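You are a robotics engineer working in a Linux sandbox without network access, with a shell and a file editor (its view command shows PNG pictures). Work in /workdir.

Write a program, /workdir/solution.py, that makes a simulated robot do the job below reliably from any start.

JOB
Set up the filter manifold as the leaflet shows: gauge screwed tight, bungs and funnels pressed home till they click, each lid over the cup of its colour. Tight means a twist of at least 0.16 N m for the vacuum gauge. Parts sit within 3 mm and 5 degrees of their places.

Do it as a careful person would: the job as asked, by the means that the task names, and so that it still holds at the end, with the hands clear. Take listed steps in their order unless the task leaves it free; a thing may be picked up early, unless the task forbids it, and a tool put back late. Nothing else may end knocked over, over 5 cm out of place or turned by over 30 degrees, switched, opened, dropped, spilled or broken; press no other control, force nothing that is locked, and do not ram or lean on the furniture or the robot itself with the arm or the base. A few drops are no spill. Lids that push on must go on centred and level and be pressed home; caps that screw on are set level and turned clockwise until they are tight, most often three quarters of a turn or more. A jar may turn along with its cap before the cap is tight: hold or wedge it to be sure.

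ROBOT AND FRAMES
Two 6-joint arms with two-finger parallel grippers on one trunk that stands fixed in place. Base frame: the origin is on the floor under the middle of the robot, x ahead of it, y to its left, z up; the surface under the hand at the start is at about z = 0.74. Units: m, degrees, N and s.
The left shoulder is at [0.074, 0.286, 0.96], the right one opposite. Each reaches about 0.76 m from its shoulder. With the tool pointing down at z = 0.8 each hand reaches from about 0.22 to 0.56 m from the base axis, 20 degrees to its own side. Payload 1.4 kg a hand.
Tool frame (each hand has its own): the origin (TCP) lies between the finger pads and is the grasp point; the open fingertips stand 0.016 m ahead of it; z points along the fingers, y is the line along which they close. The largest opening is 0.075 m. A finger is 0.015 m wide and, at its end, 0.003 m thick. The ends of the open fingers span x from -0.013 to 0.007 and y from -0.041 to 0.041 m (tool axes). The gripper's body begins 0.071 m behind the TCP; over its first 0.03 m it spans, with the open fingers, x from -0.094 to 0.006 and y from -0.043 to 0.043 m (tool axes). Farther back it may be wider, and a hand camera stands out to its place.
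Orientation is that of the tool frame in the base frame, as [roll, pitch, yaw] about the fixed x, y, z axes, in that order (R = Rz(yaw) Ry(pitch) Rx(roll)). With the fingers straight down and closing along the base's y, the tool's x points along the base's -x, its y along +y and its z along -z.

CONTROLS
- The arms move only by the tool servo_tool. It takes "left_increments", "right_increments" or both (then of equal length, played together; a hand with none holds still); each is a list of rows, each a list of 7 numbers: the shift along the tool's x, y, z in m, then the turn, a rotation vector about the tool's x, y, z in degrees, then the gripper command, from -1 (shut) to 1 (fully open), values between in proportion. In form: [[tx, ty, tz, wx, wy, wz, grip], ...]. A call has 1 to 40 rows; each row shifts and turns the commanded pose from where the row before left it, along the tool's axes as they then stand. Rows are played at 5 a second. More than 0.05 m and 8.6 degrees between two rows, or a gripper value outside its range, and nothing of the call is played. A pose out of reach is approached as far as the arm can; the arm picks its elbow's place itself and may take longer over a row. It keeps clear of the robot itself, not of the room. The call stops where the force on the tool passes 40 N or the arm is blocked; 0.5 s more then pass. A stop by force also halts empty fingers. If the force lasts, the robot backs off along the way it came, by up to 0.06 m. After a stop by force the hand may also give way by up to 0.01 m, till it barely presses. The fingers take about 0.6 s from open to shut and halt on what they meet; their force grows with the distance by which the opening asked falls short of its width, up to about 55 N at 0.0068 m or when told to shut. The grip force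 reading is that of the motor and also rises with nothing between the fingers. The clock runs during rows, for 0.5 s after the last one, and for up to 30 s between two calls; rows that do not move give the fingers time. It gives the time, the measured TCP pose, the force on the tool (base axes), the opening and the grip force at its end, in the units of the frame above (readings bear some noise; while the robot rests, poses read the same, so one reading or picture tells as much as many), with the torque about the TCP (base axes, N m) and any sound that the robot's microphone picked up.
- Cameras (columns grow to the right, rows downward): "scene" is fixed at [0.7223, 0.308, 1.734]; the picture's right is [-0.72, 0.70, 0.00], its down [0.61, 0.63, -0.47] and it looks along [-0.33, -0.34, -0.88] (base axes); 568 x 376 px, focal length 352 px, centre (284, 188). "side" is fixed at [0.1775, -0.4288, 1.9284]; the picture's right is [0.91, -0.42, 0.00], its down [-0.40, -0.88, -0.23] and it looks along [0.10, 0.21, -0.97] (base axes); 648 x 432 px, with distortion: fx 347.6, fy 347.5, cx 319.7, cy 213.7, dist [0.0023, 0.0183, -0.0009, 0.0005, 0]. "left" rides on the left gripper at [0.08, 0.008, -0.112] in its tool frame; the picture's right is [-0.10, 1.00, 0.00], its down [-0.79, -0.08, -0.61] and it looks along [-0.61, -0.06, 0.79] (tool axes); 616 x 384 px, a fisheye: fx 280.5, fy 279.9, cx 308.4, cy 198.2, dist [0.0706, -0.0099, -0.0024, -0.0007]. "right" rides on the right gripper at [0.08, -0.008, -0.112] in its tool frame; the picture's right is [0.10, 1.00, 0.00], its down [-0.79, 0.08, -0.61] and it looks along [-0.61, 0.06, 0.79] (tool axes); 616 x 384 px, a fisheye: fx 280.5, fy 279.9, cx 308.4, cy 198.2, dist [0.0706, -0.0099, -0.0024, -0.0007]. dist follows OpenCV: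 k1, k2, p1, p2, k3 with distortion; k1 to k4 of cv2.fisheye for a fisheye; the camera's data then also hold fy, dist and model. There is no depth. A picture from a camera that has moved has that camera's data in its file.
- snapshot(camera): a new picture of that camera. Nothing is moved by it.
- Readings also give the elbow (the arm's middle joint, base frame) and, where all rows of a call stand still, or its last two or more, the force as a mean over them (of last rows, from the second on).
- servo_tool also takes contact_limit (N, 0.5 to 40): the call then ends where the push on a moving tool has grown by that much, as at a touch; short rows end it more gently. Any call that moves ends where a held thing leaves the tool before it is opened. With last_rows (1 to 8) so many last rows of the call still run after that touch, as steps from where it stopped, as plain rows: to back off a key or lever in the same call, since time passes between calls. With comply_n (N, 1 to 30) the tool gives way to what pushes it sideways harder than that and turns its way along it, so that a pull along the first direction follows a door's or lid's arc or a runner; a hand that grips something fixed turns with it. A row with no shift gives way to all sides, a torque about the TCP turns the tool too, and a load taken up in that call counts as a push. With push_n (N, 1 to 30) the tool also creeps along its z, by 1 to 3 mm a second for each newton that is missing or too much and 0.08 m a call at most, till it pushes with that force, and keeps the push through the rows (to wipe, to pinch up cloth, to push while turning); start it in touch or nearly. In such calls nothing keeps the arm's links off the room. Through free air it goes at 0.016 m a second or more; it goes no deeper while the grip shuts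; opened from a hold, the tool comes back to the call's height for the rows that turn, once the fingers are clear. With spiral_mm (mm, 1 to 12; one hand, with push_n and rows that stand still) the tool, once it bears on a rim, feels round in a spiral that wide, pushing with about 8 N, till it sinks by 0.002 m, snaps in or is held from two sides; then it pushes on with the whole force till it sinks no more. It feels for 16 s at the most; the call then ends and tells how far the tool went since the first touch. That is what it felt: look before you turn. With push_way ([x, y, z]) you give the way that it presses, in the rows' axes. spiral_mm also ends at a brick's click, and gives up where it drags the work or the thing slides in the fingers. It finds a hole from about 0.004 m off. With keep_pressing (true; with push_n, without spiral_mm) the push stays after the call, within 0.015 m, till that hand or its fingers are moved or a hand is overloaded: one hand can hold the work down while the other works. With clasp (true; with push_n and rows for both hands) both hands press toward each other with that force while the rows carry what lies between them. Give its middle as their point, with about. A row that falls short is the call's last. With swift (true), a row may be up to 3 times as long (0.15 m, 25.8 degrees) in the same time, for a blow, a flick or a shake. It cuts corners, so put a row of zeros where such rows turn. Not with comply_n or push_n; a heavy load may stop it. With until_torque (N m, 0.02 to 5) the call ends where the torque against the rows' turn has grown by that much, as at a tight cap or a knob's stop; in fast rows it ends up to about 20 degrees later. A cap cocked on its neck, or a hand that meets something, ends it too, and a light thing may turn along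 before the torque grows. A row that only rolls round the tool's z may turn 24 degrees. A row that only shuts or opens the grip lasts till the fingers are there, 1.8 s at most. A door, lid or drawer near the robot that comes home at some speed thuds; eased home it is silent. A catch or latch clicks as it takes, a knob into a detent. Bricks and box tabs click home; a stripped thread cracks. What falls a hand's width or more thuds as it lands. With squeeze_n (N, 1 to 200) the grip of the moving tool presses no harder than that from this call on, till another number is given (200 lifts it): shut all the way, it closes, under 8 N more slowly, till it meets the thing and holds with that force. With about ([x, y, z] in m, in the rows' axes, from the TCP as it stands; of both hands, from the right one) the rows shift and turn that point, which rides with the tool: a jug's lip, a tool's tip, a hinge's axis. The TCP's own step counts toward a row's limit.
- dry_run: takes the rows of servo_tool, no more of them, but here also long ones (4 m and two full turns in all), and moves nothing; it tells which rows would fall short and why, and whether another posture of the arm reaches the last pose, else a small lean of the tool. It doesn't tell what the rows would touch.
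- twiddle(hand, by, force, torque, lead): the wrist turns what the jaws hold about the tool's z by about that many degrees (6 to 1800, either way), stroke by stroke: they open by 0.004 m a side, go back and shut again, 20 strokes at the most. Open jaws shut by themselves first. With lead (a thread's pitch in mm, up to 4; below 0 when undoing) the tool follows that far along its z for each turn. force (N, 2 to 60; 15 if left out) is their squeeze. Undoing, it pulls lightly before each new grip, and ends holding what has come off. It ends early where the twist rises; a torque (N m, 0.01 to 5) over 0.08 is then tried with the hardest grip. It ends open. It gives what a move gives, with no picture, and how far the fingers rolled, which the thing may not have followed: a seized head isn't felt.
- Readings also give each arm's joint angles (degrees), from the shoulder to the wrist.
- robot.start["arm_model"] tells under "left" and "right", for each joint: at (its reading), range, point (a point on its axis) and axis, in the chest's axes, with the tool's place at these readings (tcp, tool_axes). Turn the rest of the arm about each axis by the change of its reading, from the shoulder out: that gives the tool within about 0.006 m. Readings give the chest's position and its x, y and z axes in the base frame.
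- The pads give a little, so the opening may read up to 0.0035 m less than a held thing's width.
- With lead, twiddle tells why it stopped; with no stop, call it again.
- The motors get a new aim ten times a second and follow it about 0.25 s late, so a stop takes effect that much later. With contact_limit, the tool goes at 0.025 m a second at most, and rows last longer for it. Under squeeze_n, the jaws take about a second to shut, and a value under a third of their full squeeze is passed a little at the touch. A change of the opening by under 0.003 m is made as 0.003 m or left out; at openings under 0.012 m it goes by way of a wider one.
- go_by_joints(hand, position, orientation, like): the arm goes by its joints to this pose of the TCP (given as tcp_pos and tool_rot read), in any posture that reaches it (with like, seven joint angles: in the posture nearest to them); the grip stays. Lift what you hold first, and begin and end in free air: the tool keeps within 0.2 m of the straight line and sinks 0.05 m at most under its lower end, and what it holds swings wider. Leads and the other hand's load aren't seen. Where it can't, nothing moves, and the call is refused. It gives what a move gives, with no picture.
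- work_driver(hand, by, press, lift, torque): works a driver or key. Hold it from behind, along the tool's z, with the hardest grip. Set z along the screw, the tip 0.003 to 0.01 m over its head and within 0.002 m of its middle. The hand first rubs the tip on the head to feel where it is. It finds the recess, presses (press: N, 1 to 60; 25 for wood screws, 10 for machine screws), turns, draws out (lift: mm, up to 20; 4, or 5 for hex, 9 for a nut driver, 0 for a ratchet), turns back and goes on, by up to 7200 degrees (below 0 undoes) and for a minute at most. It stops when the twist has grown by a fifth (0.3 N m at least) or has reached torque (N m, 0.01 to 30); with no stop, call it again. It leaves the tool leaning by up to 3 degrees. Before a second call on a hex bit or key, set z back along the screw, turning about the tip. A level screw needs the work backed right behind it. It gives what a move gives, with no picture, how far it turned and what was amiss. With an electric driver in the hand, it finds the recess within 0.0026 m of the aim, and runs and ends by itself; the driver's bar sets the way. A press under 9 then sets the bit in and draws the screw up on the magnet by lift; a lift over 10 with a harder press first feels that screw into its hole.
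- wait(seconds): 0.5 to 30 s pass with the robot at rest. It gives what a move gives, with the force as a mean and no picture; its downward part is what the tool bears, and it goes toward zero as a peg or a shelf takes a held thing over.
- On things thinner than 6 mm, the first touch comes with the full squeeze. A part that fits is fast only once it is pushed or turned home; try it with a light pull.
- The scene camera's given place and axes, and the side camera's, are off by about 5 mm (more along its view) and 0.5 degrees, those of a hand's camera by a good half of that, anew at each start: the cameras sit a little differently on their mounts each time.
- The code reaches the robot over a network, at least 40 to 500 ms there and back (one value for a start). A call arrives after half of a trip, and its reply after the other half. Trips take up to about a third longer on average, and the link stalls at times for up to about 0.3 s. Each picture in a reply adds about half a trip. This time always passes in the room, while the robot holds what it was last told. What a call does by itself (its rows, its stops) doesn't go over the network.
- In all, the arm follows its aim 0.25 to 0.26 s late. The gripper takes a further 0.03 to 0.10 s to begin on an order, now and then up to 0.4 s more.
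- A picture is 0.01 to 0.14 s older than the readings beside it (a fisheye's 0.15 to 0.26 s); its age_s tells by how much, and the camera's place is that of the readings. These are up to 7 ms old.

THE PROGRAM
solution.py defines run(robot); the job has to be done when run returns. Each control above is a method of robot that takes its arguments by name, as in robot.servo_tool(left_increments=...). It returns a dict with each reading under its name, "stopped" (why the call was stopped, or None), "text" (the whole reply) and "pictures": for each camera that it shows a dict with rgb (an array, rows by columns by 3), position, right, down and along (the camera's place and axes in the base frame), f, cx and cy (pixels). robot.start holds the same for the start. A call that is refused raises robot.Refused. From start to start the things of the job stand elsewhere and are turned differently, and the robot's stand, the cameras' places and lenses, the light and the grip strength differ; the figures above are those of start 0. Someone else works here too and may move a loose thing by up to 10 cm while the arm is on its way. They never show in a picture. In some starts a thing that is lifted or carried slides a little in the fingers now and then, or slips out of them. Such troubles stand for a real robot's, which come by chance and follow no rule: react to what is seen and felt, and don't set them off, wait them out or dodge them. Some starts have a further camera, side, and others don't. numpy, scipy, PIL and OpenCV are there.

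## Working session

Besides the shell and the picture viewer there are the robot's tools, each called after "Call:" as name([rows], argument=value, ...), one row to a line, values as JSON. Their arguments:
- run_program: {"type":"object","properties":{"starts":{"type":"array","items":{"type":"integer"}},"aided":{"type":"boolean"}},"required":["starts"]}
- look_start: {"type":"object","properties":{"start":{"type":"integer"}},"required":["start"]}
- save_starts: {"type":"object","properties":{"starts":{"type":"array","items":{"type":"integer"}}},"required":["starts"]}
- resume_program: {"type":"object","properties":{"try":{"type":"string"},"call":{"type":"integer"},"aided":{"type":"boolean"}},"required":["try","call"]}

Start 0 reads:
time: 0.0
left_tcp_pos: [0.2685, 0.0556, 0.9841]
left_tool_rot: [180.0, 0.4, 179.7]
left_ft_force: [-1.0, 0.2, -0.2]
left_moment: [0.01, -0.01, -0.01]
left_finger_gap: 0.075
left_grasp_force: 0.1
left_joint angles: [44.2, 17.3, 0.0, 83.7, 78.8, 90.2, 43.9]
left_elbow: [0.131, 0.231, 1.212]
right_tcp_pos: [0.2403, -0.4842, 0.9836]
right_tool_rot: [-179.5, -0.1, 179.7]
right_ft_force: [0.4, 0.0, 0.4]
right_moment: [0.01, -0.01, -0.01]
right_finger_gap: 0.075
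right_grasp_force: 0.1
right_joint angles: [-39.1, 3.7, 0.0, 99.9, 76.1, 90.5, -38.8]
right_elbow: [0.0888, -0.3239, 1.2231]
chest position: [-0.0001, 0.0002, 0.96]
chest axes: [[1.0, -0.0004, 0.0], [0.0004, 1.0, 0.0], [0.0, 0.0, 1.0]]
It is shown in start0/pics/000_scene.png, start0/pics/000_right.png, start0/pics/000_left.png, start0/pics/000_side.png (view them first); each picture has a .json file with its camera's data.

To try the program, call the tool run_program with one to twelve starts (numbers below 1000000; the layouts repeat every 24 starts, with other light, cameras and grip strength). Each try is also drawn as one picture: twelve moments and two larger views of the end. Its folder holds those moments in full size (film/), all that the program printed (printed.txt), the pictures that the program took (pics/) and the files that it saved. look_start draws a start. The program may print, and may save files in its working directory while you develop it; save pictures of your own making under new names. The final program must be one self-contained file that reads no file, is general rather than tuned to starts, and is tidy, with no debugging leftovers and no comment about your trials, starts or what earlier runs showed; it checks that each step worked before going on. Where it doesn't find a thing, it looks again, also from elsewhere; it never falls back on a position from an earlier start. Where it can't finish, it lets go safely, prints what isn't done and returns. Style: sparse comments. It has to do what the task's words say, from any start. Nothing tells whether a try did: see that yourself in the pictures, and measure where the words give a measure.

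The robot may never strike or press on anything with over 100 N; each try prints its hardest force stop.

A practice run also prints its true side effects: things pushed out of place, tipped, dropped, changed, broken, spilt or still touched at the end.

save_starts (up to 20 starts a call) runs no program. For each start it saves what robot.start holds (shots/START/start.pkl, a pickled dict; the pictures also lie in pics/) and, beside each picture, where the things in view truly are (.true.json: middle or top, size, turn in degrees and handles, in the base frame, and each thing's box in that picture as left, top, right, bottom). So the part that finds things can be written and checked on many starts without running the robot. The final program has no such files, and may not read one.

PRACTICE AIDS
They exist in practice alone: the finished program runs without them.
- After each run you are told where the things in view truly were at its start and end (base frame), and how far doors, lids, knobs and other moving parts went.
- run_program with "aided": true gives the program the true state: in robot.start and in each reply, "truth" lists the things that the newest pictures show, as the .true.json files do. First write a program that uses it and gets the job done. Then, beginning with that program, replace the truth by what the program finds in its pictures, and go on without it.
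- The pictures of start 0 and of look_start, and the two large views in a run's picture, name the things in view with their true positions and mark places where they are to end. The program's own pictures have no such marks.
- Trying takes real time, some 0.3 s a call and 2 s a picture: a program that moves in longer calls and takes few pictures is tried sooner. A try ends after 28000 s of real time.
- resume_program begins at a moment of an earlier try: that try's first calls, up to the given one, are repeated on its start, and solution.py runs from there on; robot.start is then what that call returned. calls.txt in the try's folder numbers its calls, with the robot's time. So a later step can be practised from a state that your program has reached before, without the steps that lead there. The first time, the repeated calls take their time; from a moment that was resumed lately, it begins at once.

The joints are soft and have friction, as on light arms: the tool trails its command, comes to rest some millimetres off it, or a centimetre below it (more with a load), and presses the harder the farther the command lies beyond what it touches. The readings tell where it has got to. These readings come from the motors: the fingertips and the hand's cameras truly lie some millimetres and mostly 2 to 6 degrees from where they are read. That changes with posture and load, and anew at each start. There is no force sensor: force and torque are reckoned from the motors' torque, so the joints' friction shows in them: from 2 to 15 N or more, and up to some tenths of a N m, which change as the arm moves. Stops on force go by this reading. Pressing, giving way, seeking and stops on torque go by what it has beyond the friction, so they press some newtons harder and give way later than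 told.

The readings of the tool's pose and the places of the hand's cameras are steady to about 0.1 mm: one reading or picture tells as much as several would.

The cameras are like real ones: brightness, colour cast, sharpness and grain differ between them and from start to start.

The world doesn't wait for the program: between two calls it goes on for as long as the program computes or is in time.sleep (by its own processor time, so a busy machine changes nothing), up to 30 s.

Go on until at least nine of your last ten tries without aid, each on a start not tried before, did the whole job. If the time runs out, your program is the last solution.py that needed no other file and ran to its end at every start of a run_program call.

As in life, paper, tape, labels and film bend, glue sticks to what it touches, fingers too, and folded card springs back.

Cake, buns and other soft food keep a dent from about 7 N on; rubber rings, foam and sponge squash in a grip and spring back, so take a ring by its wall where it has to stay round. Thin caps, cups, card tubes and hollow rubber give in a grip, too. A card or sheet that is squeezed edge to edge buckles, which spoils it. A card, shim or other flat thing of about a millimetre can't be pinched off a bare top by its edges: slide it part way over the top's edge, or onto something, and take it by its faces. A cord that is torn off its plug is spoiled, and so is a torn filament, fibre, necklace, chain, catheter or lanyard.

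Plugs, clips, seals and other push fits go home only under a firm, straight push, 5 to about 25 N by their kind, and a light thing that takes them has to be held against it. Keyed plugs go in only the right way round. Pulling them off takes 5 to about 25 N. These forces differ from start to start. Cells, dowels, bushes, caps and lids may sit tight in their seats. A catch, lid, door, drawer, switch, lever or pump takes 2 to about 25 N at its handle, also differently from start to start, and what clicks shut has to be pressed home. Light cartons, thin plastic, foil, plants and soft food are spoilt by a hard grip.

```bash
cd /workdir && ls -laR . | head -50 && cat start0/pics/*.json; nproc; python3 -c "import cv2,scipy,numpy;print(cv2.__version__,scipy.__version__,numpy.__version__)"
```

```text
.:
total 16
drwxr-xr-x  4 agent agent 4096 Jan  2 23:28 .
drwxr-xr-x 22 root  root  4096 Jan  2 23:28 ..
drwxr-xr-x  2 agent agent 4096 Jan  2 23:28 pics
drwxr-xr-x  3 agent agent 4096 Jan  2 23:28 start0

./pics:
total 8
drwxr-xr-x 2 agent agent 4096 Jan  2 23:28 .
drwxr-xr-x 4 agent agent 4096 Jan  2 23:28 ..

./start0:
total 12
drwxr-xr-x 3 agent agent 4096 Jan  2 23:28 .
drwxr-xr-x 4 agent agent 4096 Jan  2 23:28 ..
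drwxr-xr-x 2 agent agent 4096 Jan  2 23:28 pics

./start0/pics:
total 1512
drwxr-xr-x 2 agent agent   4096 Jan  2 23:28 .
drwxr-xr-x 3 agent agent   4096 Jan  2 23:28 ..
-rw-r--r-- 1 agent agent    277 Jan  1  1970 000_left.json
-rw-r--r-- 1 agent agent 356049 Jan  1  1970 000_left.png
-rw-r--r-- 1 agent agent    275 Jan  1  1970 000_right.json
-rw-r--r-- 1 agent agent 354817 Jan  1  1970 000_right.png
-rw-r--r-- 1 agent agent    192 Jan  1  1970 000_scene.json
-rw-r--r-- 1 agent agent 326661 Jan  1  1970 000_scene.png
-rw-r--r-- 1 agent agent    277 Jan  1  1970 000_side.json
-rw-r--r-- 1 agent agent 480116 Jan  1  1970 000_side.png
{"position": [0.1877, 0.0642, 1.0955], "right": [0.1033, 0.9947, 0.0015], "down": [0.7815, -0.0821, 0.6185], "along": [0.6153, -0.0627, -0.7858], "f": 280.5, "cx": 308.4, "cy": 198.2, "fy": 279.9, "dist": [0.0706, -0.0099, -0.0024, -0.0007], "model": "fisheye", "age_s": 0.176}{"position": [0.1604, -0.49, 1.0969], "right": [-0.0914, 0.9957, -0.0081], "down": [0.788, 0.0774, 0.6108], "along": [0.6088, 0.0494, -0.7918], "f": 280.5, "cx": 308.4, "cy": 198.2, "fy": 279.9, "dist": [0.0706, -0.0099, -0.0024, -0.0007], "model": "fisheye", "age_s": 0.243}{"position": [0.7223, 0.308, 1.734], "right": [-0.718, 0.696, 0.0], "down": [0.615, 0.6344, -0.4684], "along": [-0.326, -0.3363, -0.8835], "f": 351.6, "cx": 284.0, "cy": 188.0, "age_s": 0.045}{"position": [0.1775, -0.4288, 1.9284], "right": [0.9096, -0.4155, 0.0], "down": [-0.4041, -0.8846, -0.2327], "along": [0.0967, 0.2116, -0.9726], "f": 347.6, "cx": 319.7, "cy": 213.7, "fy": 347.5, "dist": [0.0023, 0.0183, -0.0009, 0.0005, 0], "model": "radial", "age_s": 0.048}2
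4.12.0 1.16.1 2.3.5
```

View /workdir/start0/pics/000_scene.png

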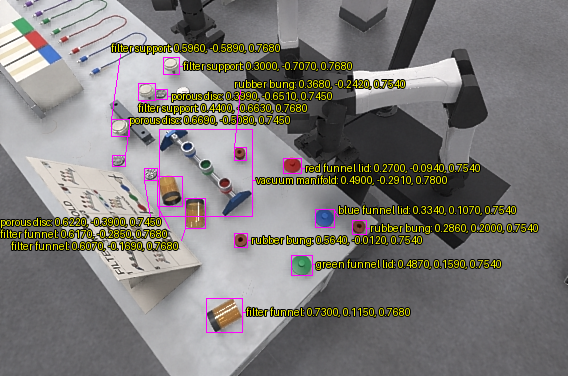

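View /workdir/start0/pics/000_right.png

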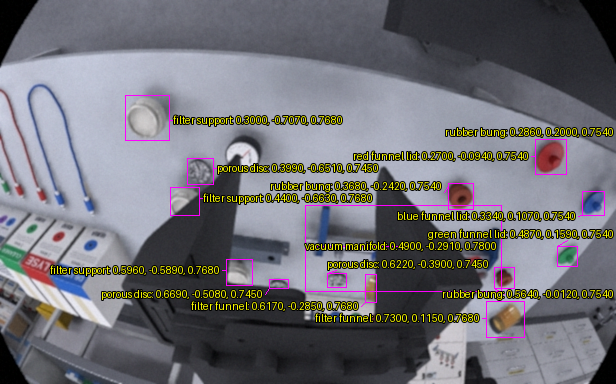

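View /workdir/start0/pics/000_left.png

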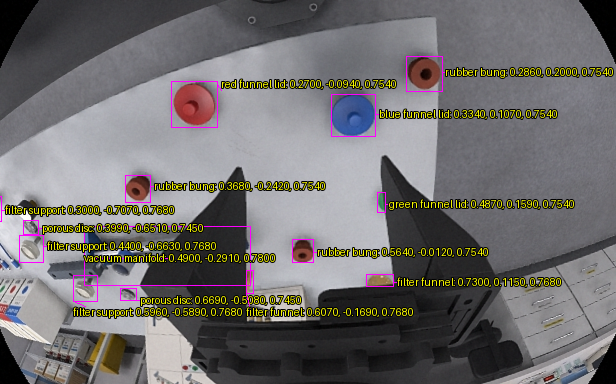

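View /workdir/start0/pics/000_side.png

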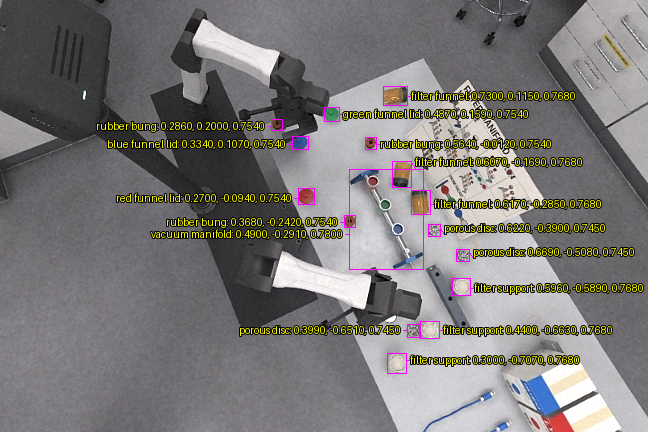

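Call:
save_starts(starts=[0,1,2,3,4,5,6,7,8,9,10,11])

```text
shots/0: start.pkl, pics/000_scene.true.json, pics/000_right.true.json, pics/000_left.true.json, pics/000_side.true.json
shots/1: start.pkl, pics/000_scene.true.json, pics/000_right.true.json, pics/000_left.true.json, pics/000_side.true.json
shots/2: start.pkl, pics/000_scene.true.json, pics/000_right.true.json, pics/000_left.true.json, pics/000_side.true.json
shots/3: start.pkl, pics/000_scene.true.json, pics/000_right.true.json, pics/000_left.true.json, pics/000_side.true.json
shots/4: start.pkl, pics/000_scene.true.json, pics/000_right.true.json, pics/000_left.true.json, pics/000_side.true.json
shots/5: start.pkl, pics/000_scene.true.json, pics/000_right.true.json, pics/000_left.true.json, pics/000_side.true.json
shots/6: start.pkl, pics/000_scene.true.json, pics/000_right.true.json, pics/000_left.true.json, pics/000_side.true.json
shots/7: start.pkl, pics/000_scene.true.json, pics/000_right.true.json, pics/000_left.true.json, pics/000_side.true.json
shots/8: start.pkl, pics/000_scene.true.json, pics/000_right.true.json, pics/000_left.true.json, pics/000_side.true.json
shots/9: start.pkl, pics/000_scene.true.json, pics/000_right.true.json, pics/000_left.true.json, pics/000_side.true.json
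shots/10: start.pkl, pics/000_scene.true.json, pics/000_right.true.json, pics/000_left.true.json, pics/000_side.true.json
shots/11: start.pkl, pics/000_scene.true.json, pics/000_right.true.json, pics/000_left.true.json, pics/000_side.true.json
```

```bash
cd /workdir && ls -R shots | head -40; cat shots/0/pics/*scene.true.json
```

```text
shots:
0
1
10
11
2
3
4
5
6
7
8
9

shots/0:
pics
start.pkl

shots/0/pics:
000_left.json
000_left.png
000_left.true.json
000_right.json
000_right.png
000_right.true.json
000_scene.json
000_scene.png
000_scene.true.json
000_side.json
000_side.png
000_side.true.json

shots/1:
pics
start.pkl

shots/1/pics:
000_left.json
000_left.png
000_left.true.json
{"time_s": 0.0, "things": [{"name": "vacuum manifold", "centre": [0.49, -0.291, 0.78], "size": [0.363, 0.11, 0.08], "yaw": -90.0, "tilt": 0, "foot_top_z": [0.74, 0.82], "box": [159, 129, 252, 216]}, {"name": "filter support", "centre": [0.44, -0.663, 0.768], "size": [0.054, 0.054, 0.056], "yaw": 84.0, "tilt": 0, "foot_top_z": [0.74, 0.796], "box": [138, 83, 155, 100]}, {"name": "porous disc", "centre": [0.669, -0.508, 0.745], "size": [0.04, 0.04, 0.01], "yaw": -21.0, "tilt": 0, "foot_top_z": [0.74, 0.75], "box": [112, 155, 125, 166]}, {"name": "red funnel lid", "centre": [0.27, -0.094, 0.754], "size": [0.058, 0.058, 0.028], "yaw": 87.0, "tilt": 0, "foot_top_z": [0.74, 0.768], "box": [283, 158, 301, 173]}, {"name": "filter support", "centre": [0.3, -0.707, 0.768], "size": [0.054, 0.054, 0.056], "yaw": 155.0, "tilt": 0, "foot_top_z": [0.74, 0.796], "box": [163, 57, 179, 74]}, {"name": "porous disc", "centre": [0.622, -0.39, 0.745], "size": [0.04, 0.04, 0.01], "yaw": -45.0, "tilt": 0, "foot_top_z": [0.74, 0.75], "box": [144, 168, 157, 180]}, {"name": "green funnel lid", "centre": [0.487, 0.159,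 0.754], "size": [0.058, 0.058, 0.028], "yaw": -76.0, "tilt": 0, "foot_top_z": [0.74, 0.768], "box": [291, 255, 312, 275]}, {"name": "filter support", "centre": [0.596, -0.589, 0.768], "size": [0.054, 0.054, 0.056], "yaw": 72.0, "tilt": 0, "foot_top_z": [0.74, 0.796], "box": [111, 119, 129, 136]}, {"name": "porous disc", "centre": [0.399, -0.651, 0.745], "size": [0.04, 0.04, 0.01], "yaw": 163.0, "tilt": 0, "foot_top_z": [0.74, 0.75], "box": [155, 89, 167, 99]}, {"name": "blue funnel lid", "centre": [0.334, 0.107, 0.754], "size": [0.058, 0.058, 0.028], "yaw": 166.0, "tilt": 0, "foot_top_z": [0.74, 0.768], "box": [315, 209, 334, 227]}, {"name": "rubber bung", "centre": [0.564, -0.012, 0.754], "size": [0.038, 0.038, 0.028], "yaw": -9.0, "tilt": 0, "foot_top_z": [0.74, 0.768], "box": [234, 233, 247, 247]}, {"name": "filter funnel", "centre": [0.617, -0.285, 0.768], "size": [0.056, 0.056, 0.075], "yaw": 69.0, "tilt": 90, "foot_top_z": [0.74, 0.796], "box": [157, 176, 182, 206]}, {"name": "rubber bung", "centre": [0.286, 0.2, 0.754], "size": [0.038, 0.038, 0.028], "yaw": -140.0, "tilt": 0, "foot_top_z": [0.74, 0.768], "box": [352, 220, 366, 234]}, {"name": "filter funnel", "centre": [0.73, 0.115, 0.768], "size": [0.056, 0.056, 0.075], "yaw": -15.0, "tilt": 90, "foot_top_z": [0.74, 0.796], "box": [206, 298, 242, 332]}, {"name": "rubber bung", "centre": [0.368, -0.242, 0.754], "size": [0.038, 0.038, 0.028], "yaw": -176.0, "tilt": 0, "foot_top_z": [0.74, 0.768], "box": [234, 147, 246, 160]}, {"name": "filter funnel", "centre": [0.607, -0.169, 0.768], "size": [0.056, 0.056, 0.075], "yaw": -127.0, "tilt": 90, "foot_top_z": [0.74, 0.796], "box": [185, 198, 205, 228]}]}
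```

```bash
cd /workdir && mkdir -p dev view && cat > dev/lst.py <<'E'
import json,glob,sys,pickle
for s in sys.argv[1:]:
    T={}
    for f in glob.glob(f'shots/{s}/pics/*.true.json'):
        for t in json.load(open(f))['things']:
            t.pop('box',None)
            T[(t['name'],tuple(t.get('centre',t.get('top'))))]=t
    print('start',s)
    for k in sorted(T): print('  ',T[k])
E
python3 dev/lst.py 0 1 2; python3 -c "
import pickle
d=pickle.load(open('shots/0/start.pkl','rb'))
for k,v in d.items():
    if k!='pictures': print(k,repr(v))
print({k:{a:(b.shape if a=='rgb' else b) for a,b in v.items()} for k,v in d['pictures'].items()})
"
python3 -c "
from PIL import Image
for c in ['scene','side','left','right']:
    im=Image.open(f'shots/0/pics/000_{c}.png'); im.resize((im.width*3,im.height*3),Image.LANCZOS).save(f'view/s0_{c}.png')
"
```

```text
start 0
   {'name': 'blue funnel lid', 'centre': [0.334, 0.107, 0.754], 'size': [0.058, 0.058, 0.028], 'yaw': 166.0, 'tilt': 0, 'foot_top_z': [0.74, 0.768]}
   {'name': 'filter funnel', 'centre': [0.607, -0.169, 0.768], 'size': [0.056, 0.056, 0.075], 'yaw': -127.0, 'tilt': 90, 'foot_top_z': [0.74, 0.796]}
   {'name': 'filter funnel', 'centre': [0.617, -0.285, 0.768], 'size': [0.056, 0.056, 0.075], 'yaw': 69.0, 'tilt': 90, 'foot_top_z': [0.74, 0.796]}
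   {'name': 'filter funnel', 'centre': [0.73, 0.115, 0.768], 'size': [0.056, 0.056, 0.075], 'yaw': -15.0, 'tilt': 90, 'foot_top_z': [0.74, 0.796]}
   {'name': 'filter support', 'centre': [0.3, -0.707, 0.768], 'size': [0.054, 0.054, 0.056], 'yaw': 155.0, 'tilt': 0, 'foot_top_z': [0.74, 0.796]}
   {'name': 'filter support', 'centre': [0.44, -0.663, 0.768], 'size': [0.054, 0.054, 0.056], 'yaw': 84.0, 'tilt': 0, 'foot_top_z': [0.74, 0.796]}
   {'name': 'filter support', 'centre': [0.596, -0.589, 0.768], 'size': [0.054, 0.054, 0.056], 'yaw': 72.0, 'tilt': 0, 'foot_top_z': [0.74, 0.796]}
   {'name': 'green funnel lid', 'centre': [0.487, 0.159, 0.754], 'size': [0.058, 0.058, 0.028], 'yaw': -76.0, 'tilt': 0, 'foot_top_z': [0.74, 0.768]}
   {'name': 'porous disc', 'centre': [0.399, -0.651, 0.745], 'size': [0.04, 0.04, 0.01], 'yaw': 163.0, 'tilt': 0, 'foot_top_z': [0.74, 0.75]}
   {'name': 'porous disc', 'centre': [0.622, -0.39, 0.745], 'size': [0.04, 0.04, 0.01], 'yaw': -45.0, 'tilt': 0, 'foot_top_z': [0.74, 0.75]}
   {'name': 'porous disc', 'centre': [0.669, -0.508, 0.745], 'size': [0.04, 0.04, 0.01], 'yaw': -21.0, 'tilt': 0, 'foot_top_z': [0.74, 0.75]}
   {'name': 'red funnel lid', 'centre': [0.27, -0.094, 0.754], 'size': [0.058, 0.058, 0.028], 'yaw': 87.0, 'tilt': 0, 'foot_top_z': [0.74, 0.768]}
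   {'name': 'rubber bung', 'centre': [0.286, 0.2, 0.754], 'size': [0.038, 0.038, 0.028], 'yaw': -140.0, 'tilt': 0, 'foot_top_z': [0.74, 0.768]}
   {'name': 'rubber bung', 'centre': [0.368, -0.242, 0.754], 'size': [0.038, 0.038, 0.028], 'yaw': -176.0, 'tilt': 0, 'foot_top_z': [0.74, 0.768]}
   {'name': 'rubber bung', 'centre': [0.564, -0.012, 0.754], 'size': [0.038, 0.038, 0.028], 'yaw': -9.0, 'tilt': 0, 'foot_top_z': [0.74, 0.768]}
   {'name': 'vacuum manifold', 'centre': [0.49, -0.291, 0.78], 'size': [0.363, 0.11, 0.08], 'yaw': -90.0, 'tilt': 0, 'foot_top_z': [0.74, 0.82]}
start 1
   {'name': 'blue funnel lid', 'centre': [0.66, 0.237, 0.754], 'size': [0.058, 0.058, 0.028], 'yaw': -94.0, 'tilt': 0, 'foot_top_z': [0.74, 0.768]}
   {'name': 'filter funnel', 'centre': [0.367, -0.126, 0.768], 'size': [0.056, 0.056, 0.075], 'yaw': -94.0, 'tilt': 90, 'foot_top_z': [0.74, 0.796]}
   {'name': 'filter funnel', 'centre': [0.434, 0.086, 0.768], 'size': [0.056, 0.056, 0.075], 'yaw': -113.0, 'tilt': 90, 'foot_top_z': [0.74, 0.796]}
   {'name': 'filter funnel', 'centre': [0.62, 0.082, 0.768], 'size': [0.056, 0.056, 0.075], 'yaw': 26.0, 'tilt': 90, 'foot_top_z': [0.74, 0.796]}
   {'name': 'filter support', 'centre': [0.315, -0.537, 0.768], 'size': [0.054, 0.054, 0.056], 'yaw': -75.0, 'tilt': 0, 'foot_top_z': [0.74, 0.796]}
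   {'name': 'filter support', 'centre': [0.324, -0.236, 0.768], 'size': [0.054, 0.054, 0.056], 'yaw': -166.0, 'tilt': 0, 'foot_top_z': [0.74, 0.796]}
   {'name': 'filter support', 'centre': [0.458, -0.655, 0.768], 'size': [0.054, 0.054, 0.056], 'yaw': -56.0, 'tilt': 0, 'foot_top_z': [0.74, 0.796]}
   {'name': 'green funnel lid', 'centre': [0.603, -0.061, 0.754], 'size': [0.058, 0.058, 0.028], 'yaw': 147.0, 'tilt': 0, 'foot_top_z': [0.74, 0.768]}
   {'name': 'porous disc', 'centre': [0.374, -0.373, 0.745], 'size': [0.04, 0.04, 0.01], 'yaw': 171.0, 'tilt': 0, 'foot_top_z': [0.74, 0.75]}
   {'name': 'porous disc', 'centre': [0.608, -0.296, 0.745], 'size': [0.04, 0.04, 0.01], 'yaw': 96.0, 'tilt': 0, 'foot_top_z': [0.74, 0.75]}
   {'name': 'porous disc', 'centre': [0.661, -0.641, 0.745], 'size': [0.04, 0.04, 0.01], 'yaw': 174.0, 'tilt': 0, 'foot_top_z': [0.74, 0.75]}
   {'name': 'red funnel lid', 'centre': [0.276, -0.14, 0.754], 'size': [0.058, 0.058, 0.028], 'yaw': -156.0, 'tilt': 0, 'foot_top_z': [0.74, 0.768]}
   {'name': 'rubber bung', 'centre': [0.278, -0.022, 0.754], 'size': [0.038, 0.038, 0.028], 'yaw': -76.0, 'tilt': 0, 'foot_top_z': [0.74, 0.768]}
   {'name': 'rubber bung', 'centre': [0.34, 0.07, 0.754], 'size': [0.038, 0.038, 0.028], 'yaw': -100.0, 'tilt': 0, 'foot_top_z': [0.74, 0.768]}
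   {'name': 'rubber bung', 'centre': [0.438, 0.173, 0.754], 'size': [0.038, 0.038, 0.028], 'yaw': -119.0, 'tilt': 0, 'foot_top_z': [0.74, 0.768]}
   {'name': 'vacuum manifold', 'centre': [0.49, -0.191, 0.78], 'size': [0.363, 0.11, 0.08], 'yaw': -90.0, 'tilt': 0, 'foot_top_z': [0.74, 0.82]}
start 2
   {'name': 'blue funnel lid', 'centre': [0.346, 0.257, 0.754], 'size': [0.058, 0.058, 0.028], 'yaw': -166.0, 'tilt': 0, 'foot_top_z': [0.74, 0.768]}
   {'name': 'filter funnel', 'centre': [0.261, 0.163, 0.768], 'size': [0.056, 0.056, 0.075], 'yaw': -12.0, 'tilt': 90, 'foot_top_z': [0.74, 0.796]}
   {'name': 'filter funnel', 'centre': [0.441, 0.254, 0.768], 'size': [0.056, 0.056, 0.075], 'yaw': -68.0, 'tilt': 90, 'foot_top_z': [0.74, 0.796]}
   {'name': 'filter funnel', 'centre': [0.448, 0.146, 0.768], 'size': [0.056, 0.056, 0.075], 'yaw': -73.0, 'tilt': 90, 'foot_top_z': [0.74, 0.796]}
   {'name': 'filter support', 'centre': [0.37, -0.589, 0.768], 'size': [0.054, 0.054, 0.056], 'yaw': 36.0, 'tilt': 0, 'foot_top_z': [0.74, 0.796]}
   {'name': 'filter support', 'centre': [0.409, -0.373, 0.768], 'size': [0.054, 0.054, 0.056], 'yaw': -50.0, 'tilt': 0, 'foot_top_z': [0.74, 0.796]}
   {'name': 'filter support', 'centre': [0.597, -0.431, 0.768], 'size': [0.054, 0.054, 0.056], 'yaw': 68.0, 'tilt': 0, 'foot_top_z': [0.74, 0.796]}
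   {'name': 'green funnel lid', 'centre': [0.567, 0.236, 0.754], 'size': [0.058, 0.058, 0.028], 'yaw': 164.0, 'tilt': 0, 'foot_top_z': [0.74, 0.768]}
   {'name': 'porous disc', 'centre': [0.294, -0.461, 0.745], 'size': [0.04, 0.04, 0.01], 'yaw': 14.0, 'tilt': 0, 'foot_top_z': [0.74, 0.75]}
   {'name': 'porous disc', 'centre': [0.515, -0.295, 0.745], 'size': [0.04, 0.04, 0.01], 'yaw': -76.0, 'tilt': 0, 'foot_top_z': [0.74, 0.75]}
   {'name': 'porous disc', 'centre': [0.529, -0.152, 0.745], 'size': [0.04, 0.04, 0.01], 'yaw': 49.0, 'tilt': 0, 'foot_top_z': [0.74, 0.75]}
   {'name': 'red funnel lid', 'centre': [0.278, -0.133, 0.754], 'size': [0.058, 0.058, 0.028], 'yaw': 78.0, 'tilt': 0, 'foot_top_z': [0.74, 0.768]}
   {'name': 'rubber bung', 'centre': [0.176, 0.078, 0.754], 'size': [0.038, 0.038, 0.028], 'yaw': -158.0, 'tilt': 0, 'foot_top_z': [0.74, 0.768]}
   {'name': 'rubber bung', 'centre': [0.271, 0.057, 0.754], 'size': [0.038, 0.038, 0.028], 'yaw': 18.0, 'tilt': 0, 'foot_top_z': [0.74, 0.768]}
   {'name': 'rubber bung', 'centre': [0.361, 0.13, 0.754], 'size': [0.038, 0.038, 0.028], 'yaw': 32.0, 'tilt': 0, 'foot_top_z': [0.74, 0.768]}
   {'name': 'vacuum manifold', 'centre': [0.395, -0.132, 0.78], 'size': [0.363, 0.11, 0.08], 'yaw': -88.0, 'tilt': 0, 'foot_top_z': [0.74, 0.82]}
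stopped None
text 'time: 0.0\nleft_tcp_pos: [0.2685, 0.0556, 0.9841]\nleft_tool_rot: [180.0, 0.4, 179.7]\nleft_ft_force: [-1.0, 0.2, -0.2]\nleft_moment: [0.01, -0.01, -0.01]\nleft_finger_gap: 0.075\nleft_grasp_force: 0.1\nleft_joint angles: [44.2, 17.3, 0.0, 83.7, 78.8, 90.2, 43.9]\nleft_elbow: [0.131, 0.231, 1.212]\nright_tcp_pos: [0.2403, -0.4842, 0.9836]\nright_tool_rot: [-179.5, -0.1, 179.7]\nright_ft_force: [0.4, 0.0, 0.4]\nright_moment: [0.01, -0.01, -0.01]\nright_finger_gap: 0.075\nright_grasp_force: 0.1\nright_joint angles: [-39.1, 3.7, 0.0, 99.9, 76.1, 90.5, -38.8]\nright_elbow: [0.0888, -0.3239, 1.2231]\nchest position: [-0.0001, 0.0002, 0.96]\nchest axes: [[1.0, -0.0004, 0.0], [0.0004, 1.0, 0.0], [0.0, 0.0, 1.0]]'
time 0.0
left_tcp_pos [0.2685, 0.0556, 0.9841]
left_tool_rot [180.0, 0.4, 179.7]
left_ft_force [-1.0, 0.2, -0.2]
left_moment [0.01, -0.01, -0.01]
left_finger_gap 0.075
left_grasp_force 0.1
left_joint angles [44.2, 17.3, 0.0, 83.7, 78.8, 90.2, 43.9]
left_elbow [0.131, 0.231, 1.212]
right_tcp_pos [0.2403, -0.4842, 0.9836]
right_tool_rot [-179.5, -0.1, 179.7]
right_ft_force [0.4, 0.0, 0.4]
right_moment [0.01, -0.01, -0.01]
right_finger_gap 0.075
right_grasp_force 0.1
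right_joint angles [-39.1, 3.7, 0.0, 99.9, 76.1, 90.5, -38.8]
right_elbow [0.0888, -0.3239, 1.2231]
chest position [-0.0001, 0.0002, 0.96]
chest axes [[1.0, -0.0004, 0.0], [0.0004, 1.0, 0.0], [0.0, 0.0, 1.0]]
arm_model {'left': {'at': [44.2, 17.27, 0.0, 83.66, 78.79, 90.24, 43.9], 'range': [[-148.0, 173.0], [-88.0, 118.0], [0.0, 0.0], [2.0, 175.0], [-88.0, 88.0], [2.0, 178.0], [-118.0, 118.0]], 'point': [[0.06, 0.3, -0.0409], [0.0743, 0.286, 0.0], [0.0743, 0.286, 0.0], [0.1305, 0.2314, 0.2521], [0.3111, 0.0558, 0.2646], [0.3397, 0.028, 0.1908], [0.3116, 0.0555, 0.1553]], 'axis': [[0.0, 0.0, -1.0], [0.6971, 0.717, 0.0], [0.0, 0.0, 0.0], [0.6971, 0.717, 0.0], [0.6971, 0.717, 0.0], [0.717, -0.6971, 0.0049], [-0.0064, 0.0004, 1.0]], 'slides': [False, False, False, False, False, False, False], 'tcp': [0.2685, 0.0557, 0.024], 'tool_axes': [[-1.0, 0.0051, -0.0064], [0.0051, 1.0, -0.0004], [0.0064, -0.0004, -1.0]]}, 'right': {'at': [-39.14, 3.75, 0.0, 99.93, 76.09, 90.5, -38.83], 'range': [[-148.0, 173.0], [-88.0, 118.0], [0.0, 0.0], [2.0, 175.0], [-88.0, 88.0], [2.0, 178.0], [-118.0, 118.0]], 'point': [[0.06, -0.3, -0.0409], [0.0755, -0.3126, 0.0], [0.0755, -0.3126, 0.0], [0.0889, -0.3235, 0.2634], [0.2846, -0.4827, 0.2638], [0.3154, -0.5078, 0.1899], [0.2847, -0.4832, 0.1545]], 'axis': [[0.0, 0.0, 1.0], [0.6312, 0.7756, 0.0], [0.0, 0.0, 0.0], [0.6312, 0.7756, 0.0], [0.6312, 0.7756, 0.0], [-0.7756, 0.6312, -0.004], [-0.0025, -0.0093, -1.0]], 'slides': [False, False, False, False, False, False, False], 'tcp': [0.2404, -0.4842, 0.0236], 'tool_axes': [[-1.0, 0.0053, 0.0024], [0.0053, 0.9999, -0.0093], [-0.0025, -0.0093, -1.0]]}}
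{'scene': {'position': array([0.7223, 0.308 , 1.734 ]), 'right': array([-0.718,  0.696,  0.   ]), 'down': array([ 0.615 ,  0.6344, -0.4684]), 'along': array([-0.326 , -0.3363, -0.8835]), 'f': 351.6, 'cx': 284.0, 'cy': 188.0, 'age_s': 0.045, 'rgb': (376, 568, 3)}, 'right': {'position': array([ 0.1604, -0.49  ,  1.0969]), 'right': array([-0.0914,  0.9957, -0.0081]), 'down': array([0.788 , 0.0774, 0.6108]), 'along': array([ 0.6088,  0.0494, -0.7918]), 'f': 280.5, 'cx': 308.4, 'cy': 198.2, 'fy': 279.9, 'dist': array([ 0.0706, -0.0099, -0.0024, -0.0007]), 'model': 'fisheye', 'age_s': 0.243, 'rgb': (384, 616, 3)}, 'left': {'position': array([0.1877, 0.0642, 1.0955]), 'right': array([0.1033, 0.9947, 0.0015]), 'down': array([ 0.7815, -0.0821,  0.6185]), 'along': array([ 0.6153, -0.0627, -0.7858]), 'f': 280.5, 'cx': 308.4, 'cy': 198.2, 'fy': 279.9, 'dist': array([ 0.0706, -0.0099, -0.0024, -0.0007]), 'model': 'fisheye', 'age_s': 0.176, 'rgb': (384, 616, 3)}, 'side': {'position': array([ 0.1775, -0.4288,  1.9284]), 'right': array([ 0.9096, -0.4155,  0.    ]), 'down': array([-0.4041, -0.8846, -0.2327]), 'along': array([ 0.0967,  0.2116, -0.9726]), 'f': 347.6, 'cx': 319.7, 'cy': 213.7, 'fy': 347.5, 'dist': array([ 0.0023,  0.0183, -0.0009,  0.0005,  0.    ]), 'model': 'radial', 'age_s': 0.048, 'rgb': (432, 648, 3)}}
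```

View /workdir/view/s0_scene.png

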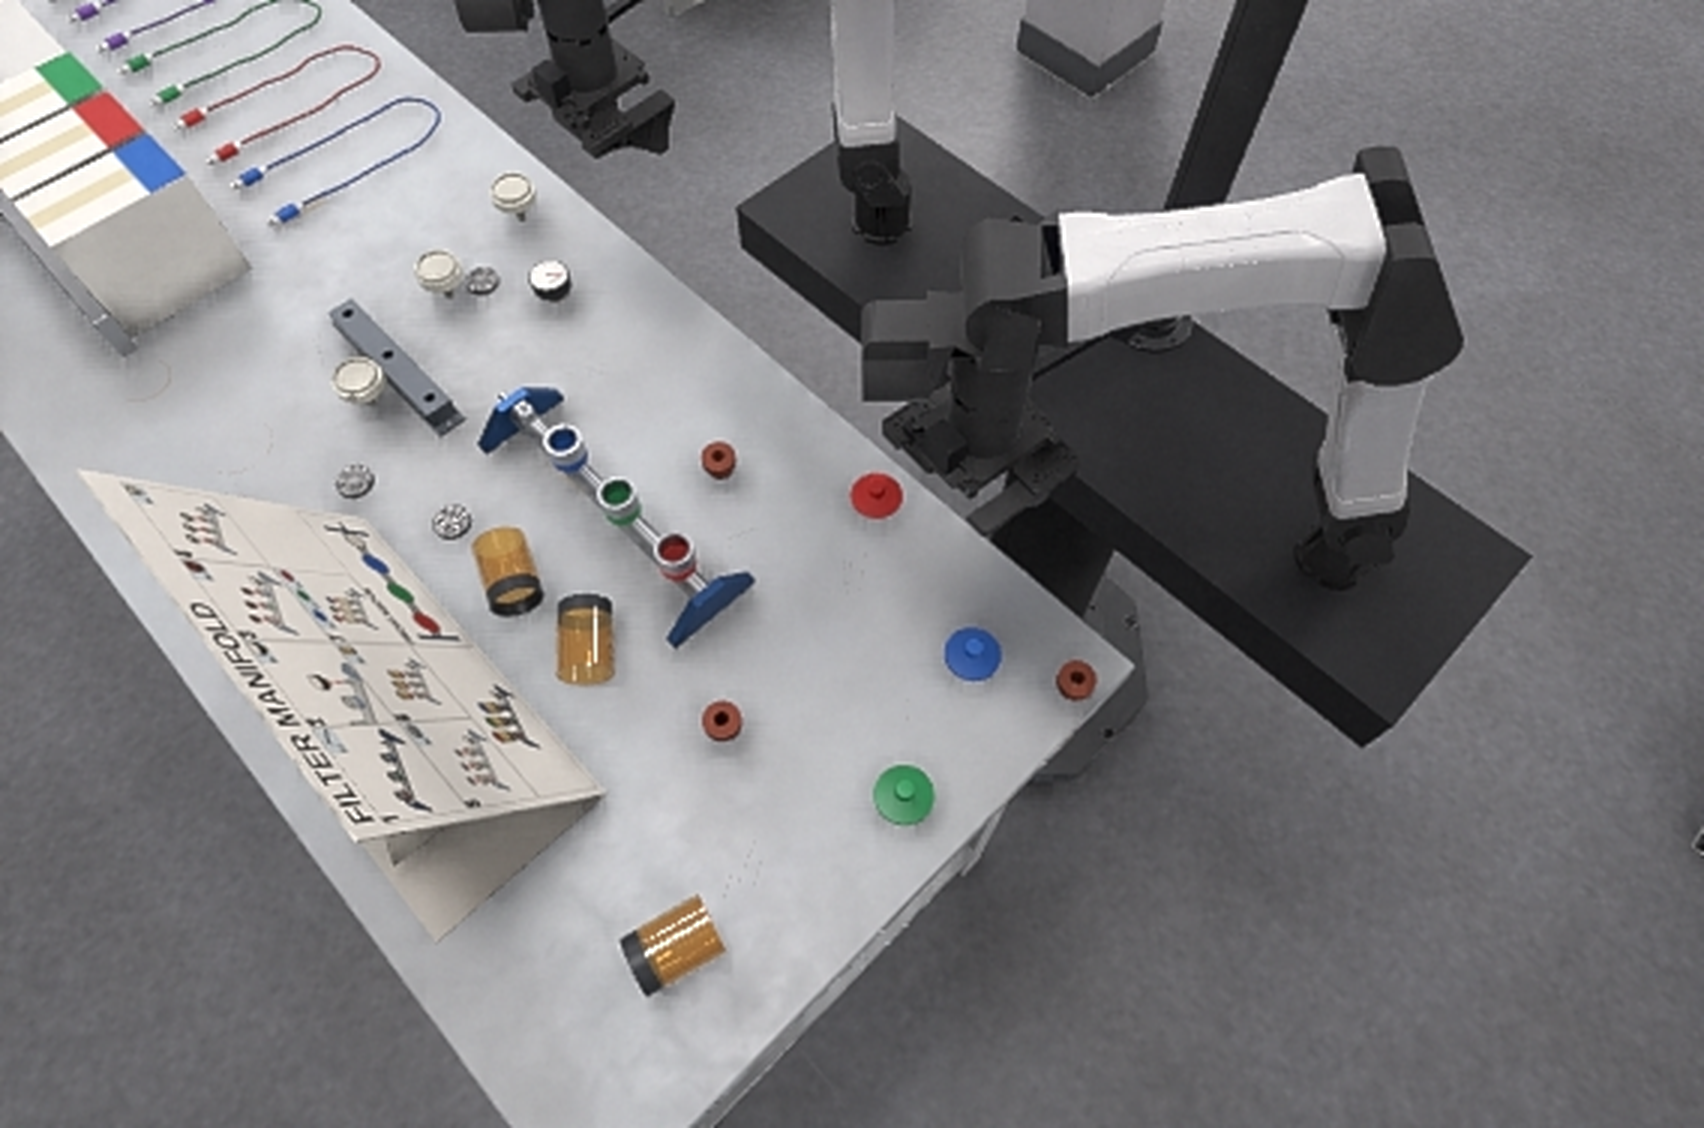

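View /workdir/view/s0_side.png

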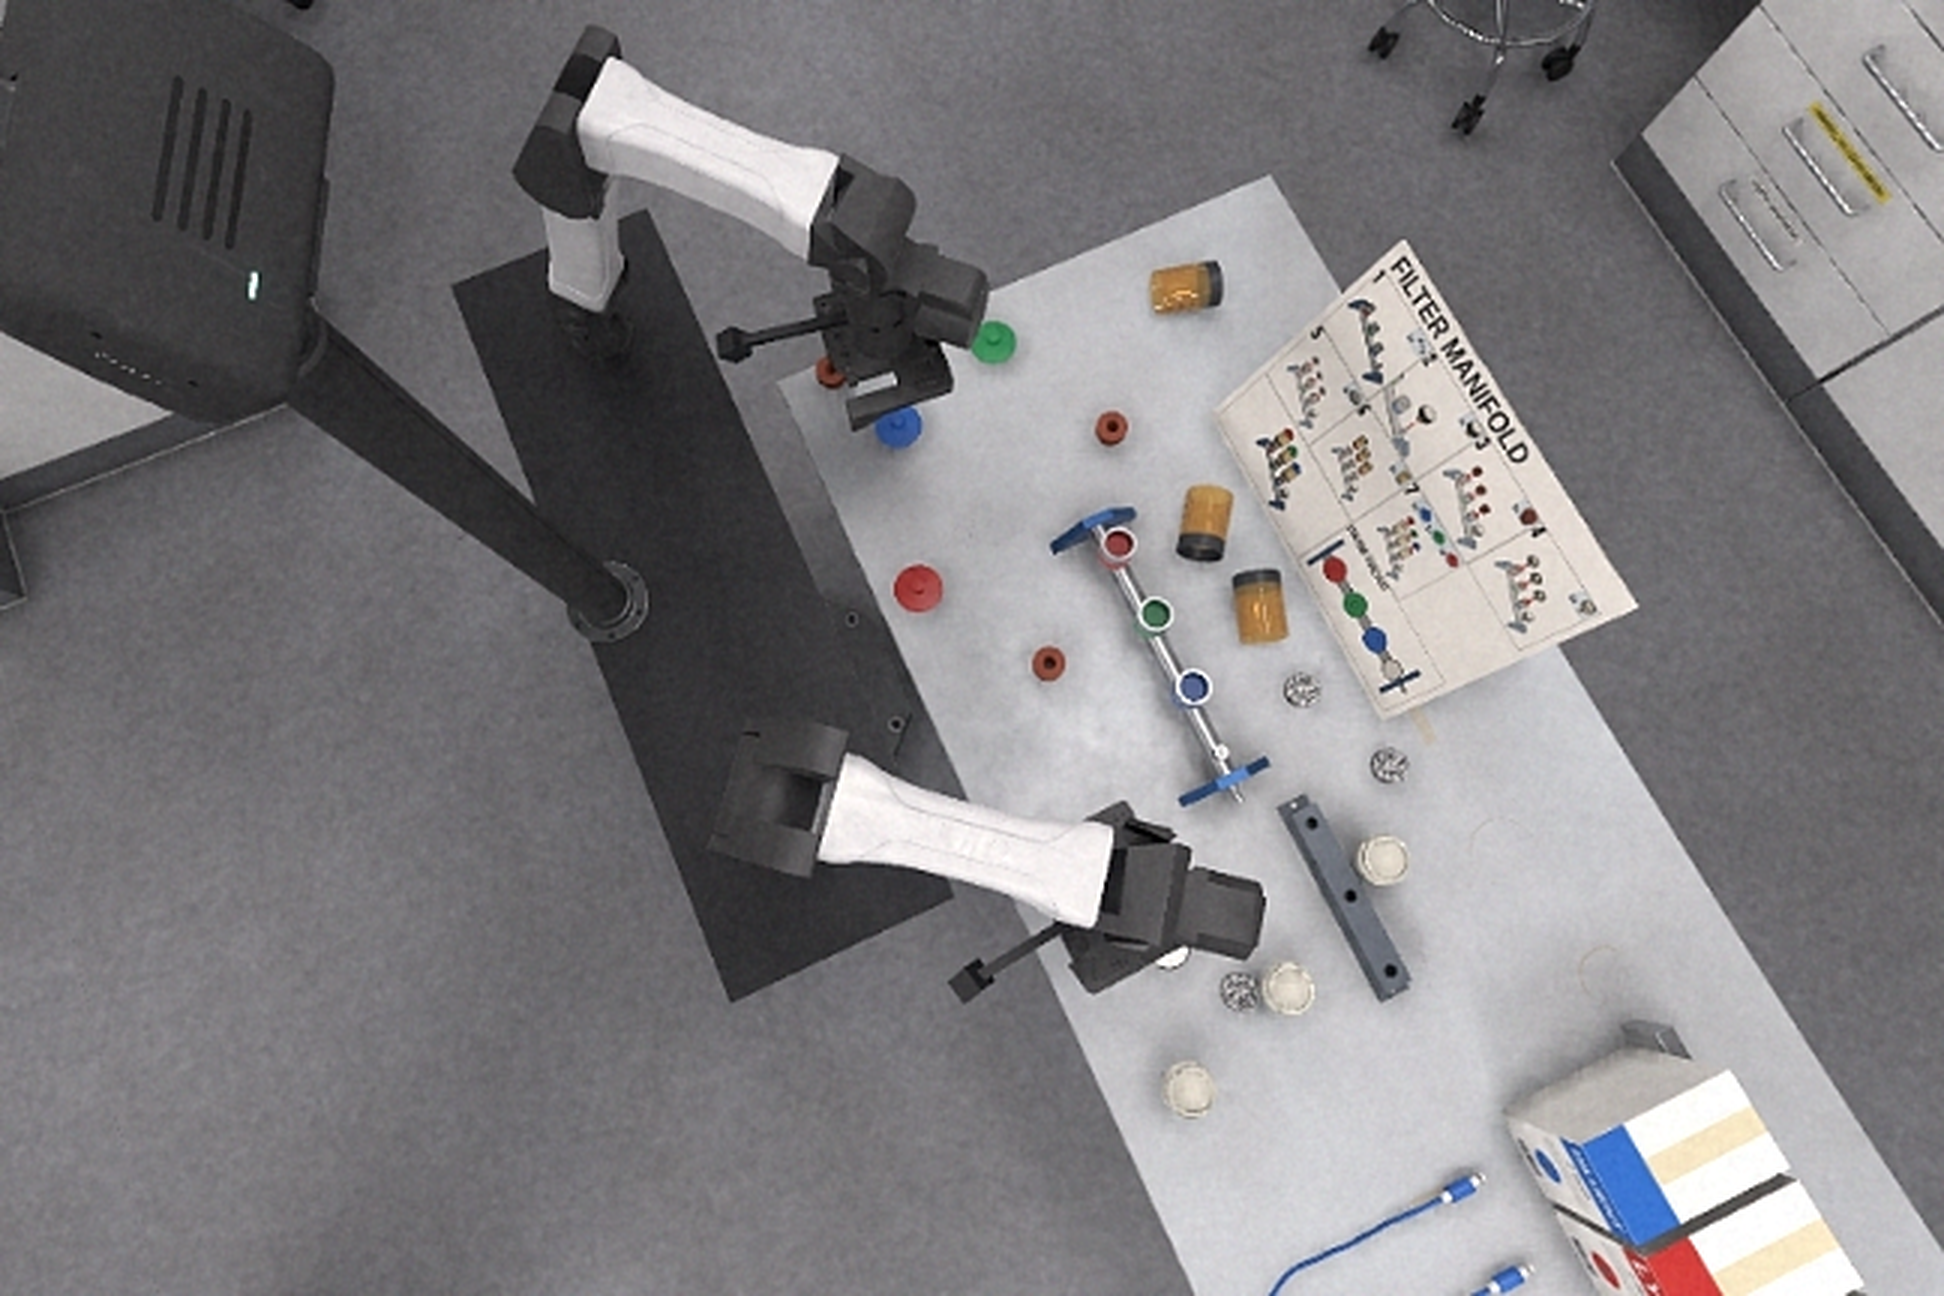

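Call:
save_starts(starts=[12,13,14,15,16,17,18,19,20,21,22,23])

```text
shots/12: start.pkl, pics/000_scene.true.json, pics/000_right.true.json, pics/000_left.true.json, pics/000_side.true.json
shots/13: start.pkl, pics/000_scene.true.json, pics/000_right.true.json, pics/000_left.true.json, pics/000_side.true.json
shots/14: start.pkl, pics/000_scene.true.json, pics/000_right.true.json, pics/000_left.true.json, pics/000_side.true.json
shots/15: start.pkl, pics/000_scene.true.json, pics/000_right.true.json, pics/000_left.true.json, pics/000_side.true.json
shots/16: start.pkl, pics/000_scene.true.json, pics/000_right.true.json, pics/000_left.true.json, pics/000_side.true.json
shots/17: start.pkl, pics/000_scene.true.json, pics/000_right.true.json, pics/000_left.true.json, pics/000_side.true.json
shots/18: start.pkl, pics/000_scene.true.json, pics/000_right.true.json, pics/000_left.true.json, pics/000_side.true.json
shots/19: start.pkl, pics/000_scene.true.json, pics/000_right.true.json, pics/000_left.true.json, pics/000_side.true.json
shots/20: start.pkl, pics/000_scene.true.json, pics/000_right.true.json, pics/000_left.true.json, pics/000_side.true.json
shots/21: start.pkl, pics/000_scene.true.json, pics/000_right.true.json, pics/000_left.true.json, pics/000_side.true.json
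shots/22: start.pkl, pics/000_scene.true.json, pics/000_right.true.json, pics/000_left.true.json, pics/000_side.true.json
shots/23: start.pkl, pics/000_scene.true.json, pics/000_right.true.json, pics/000_left.true.json, pics/000_side.true.json
```

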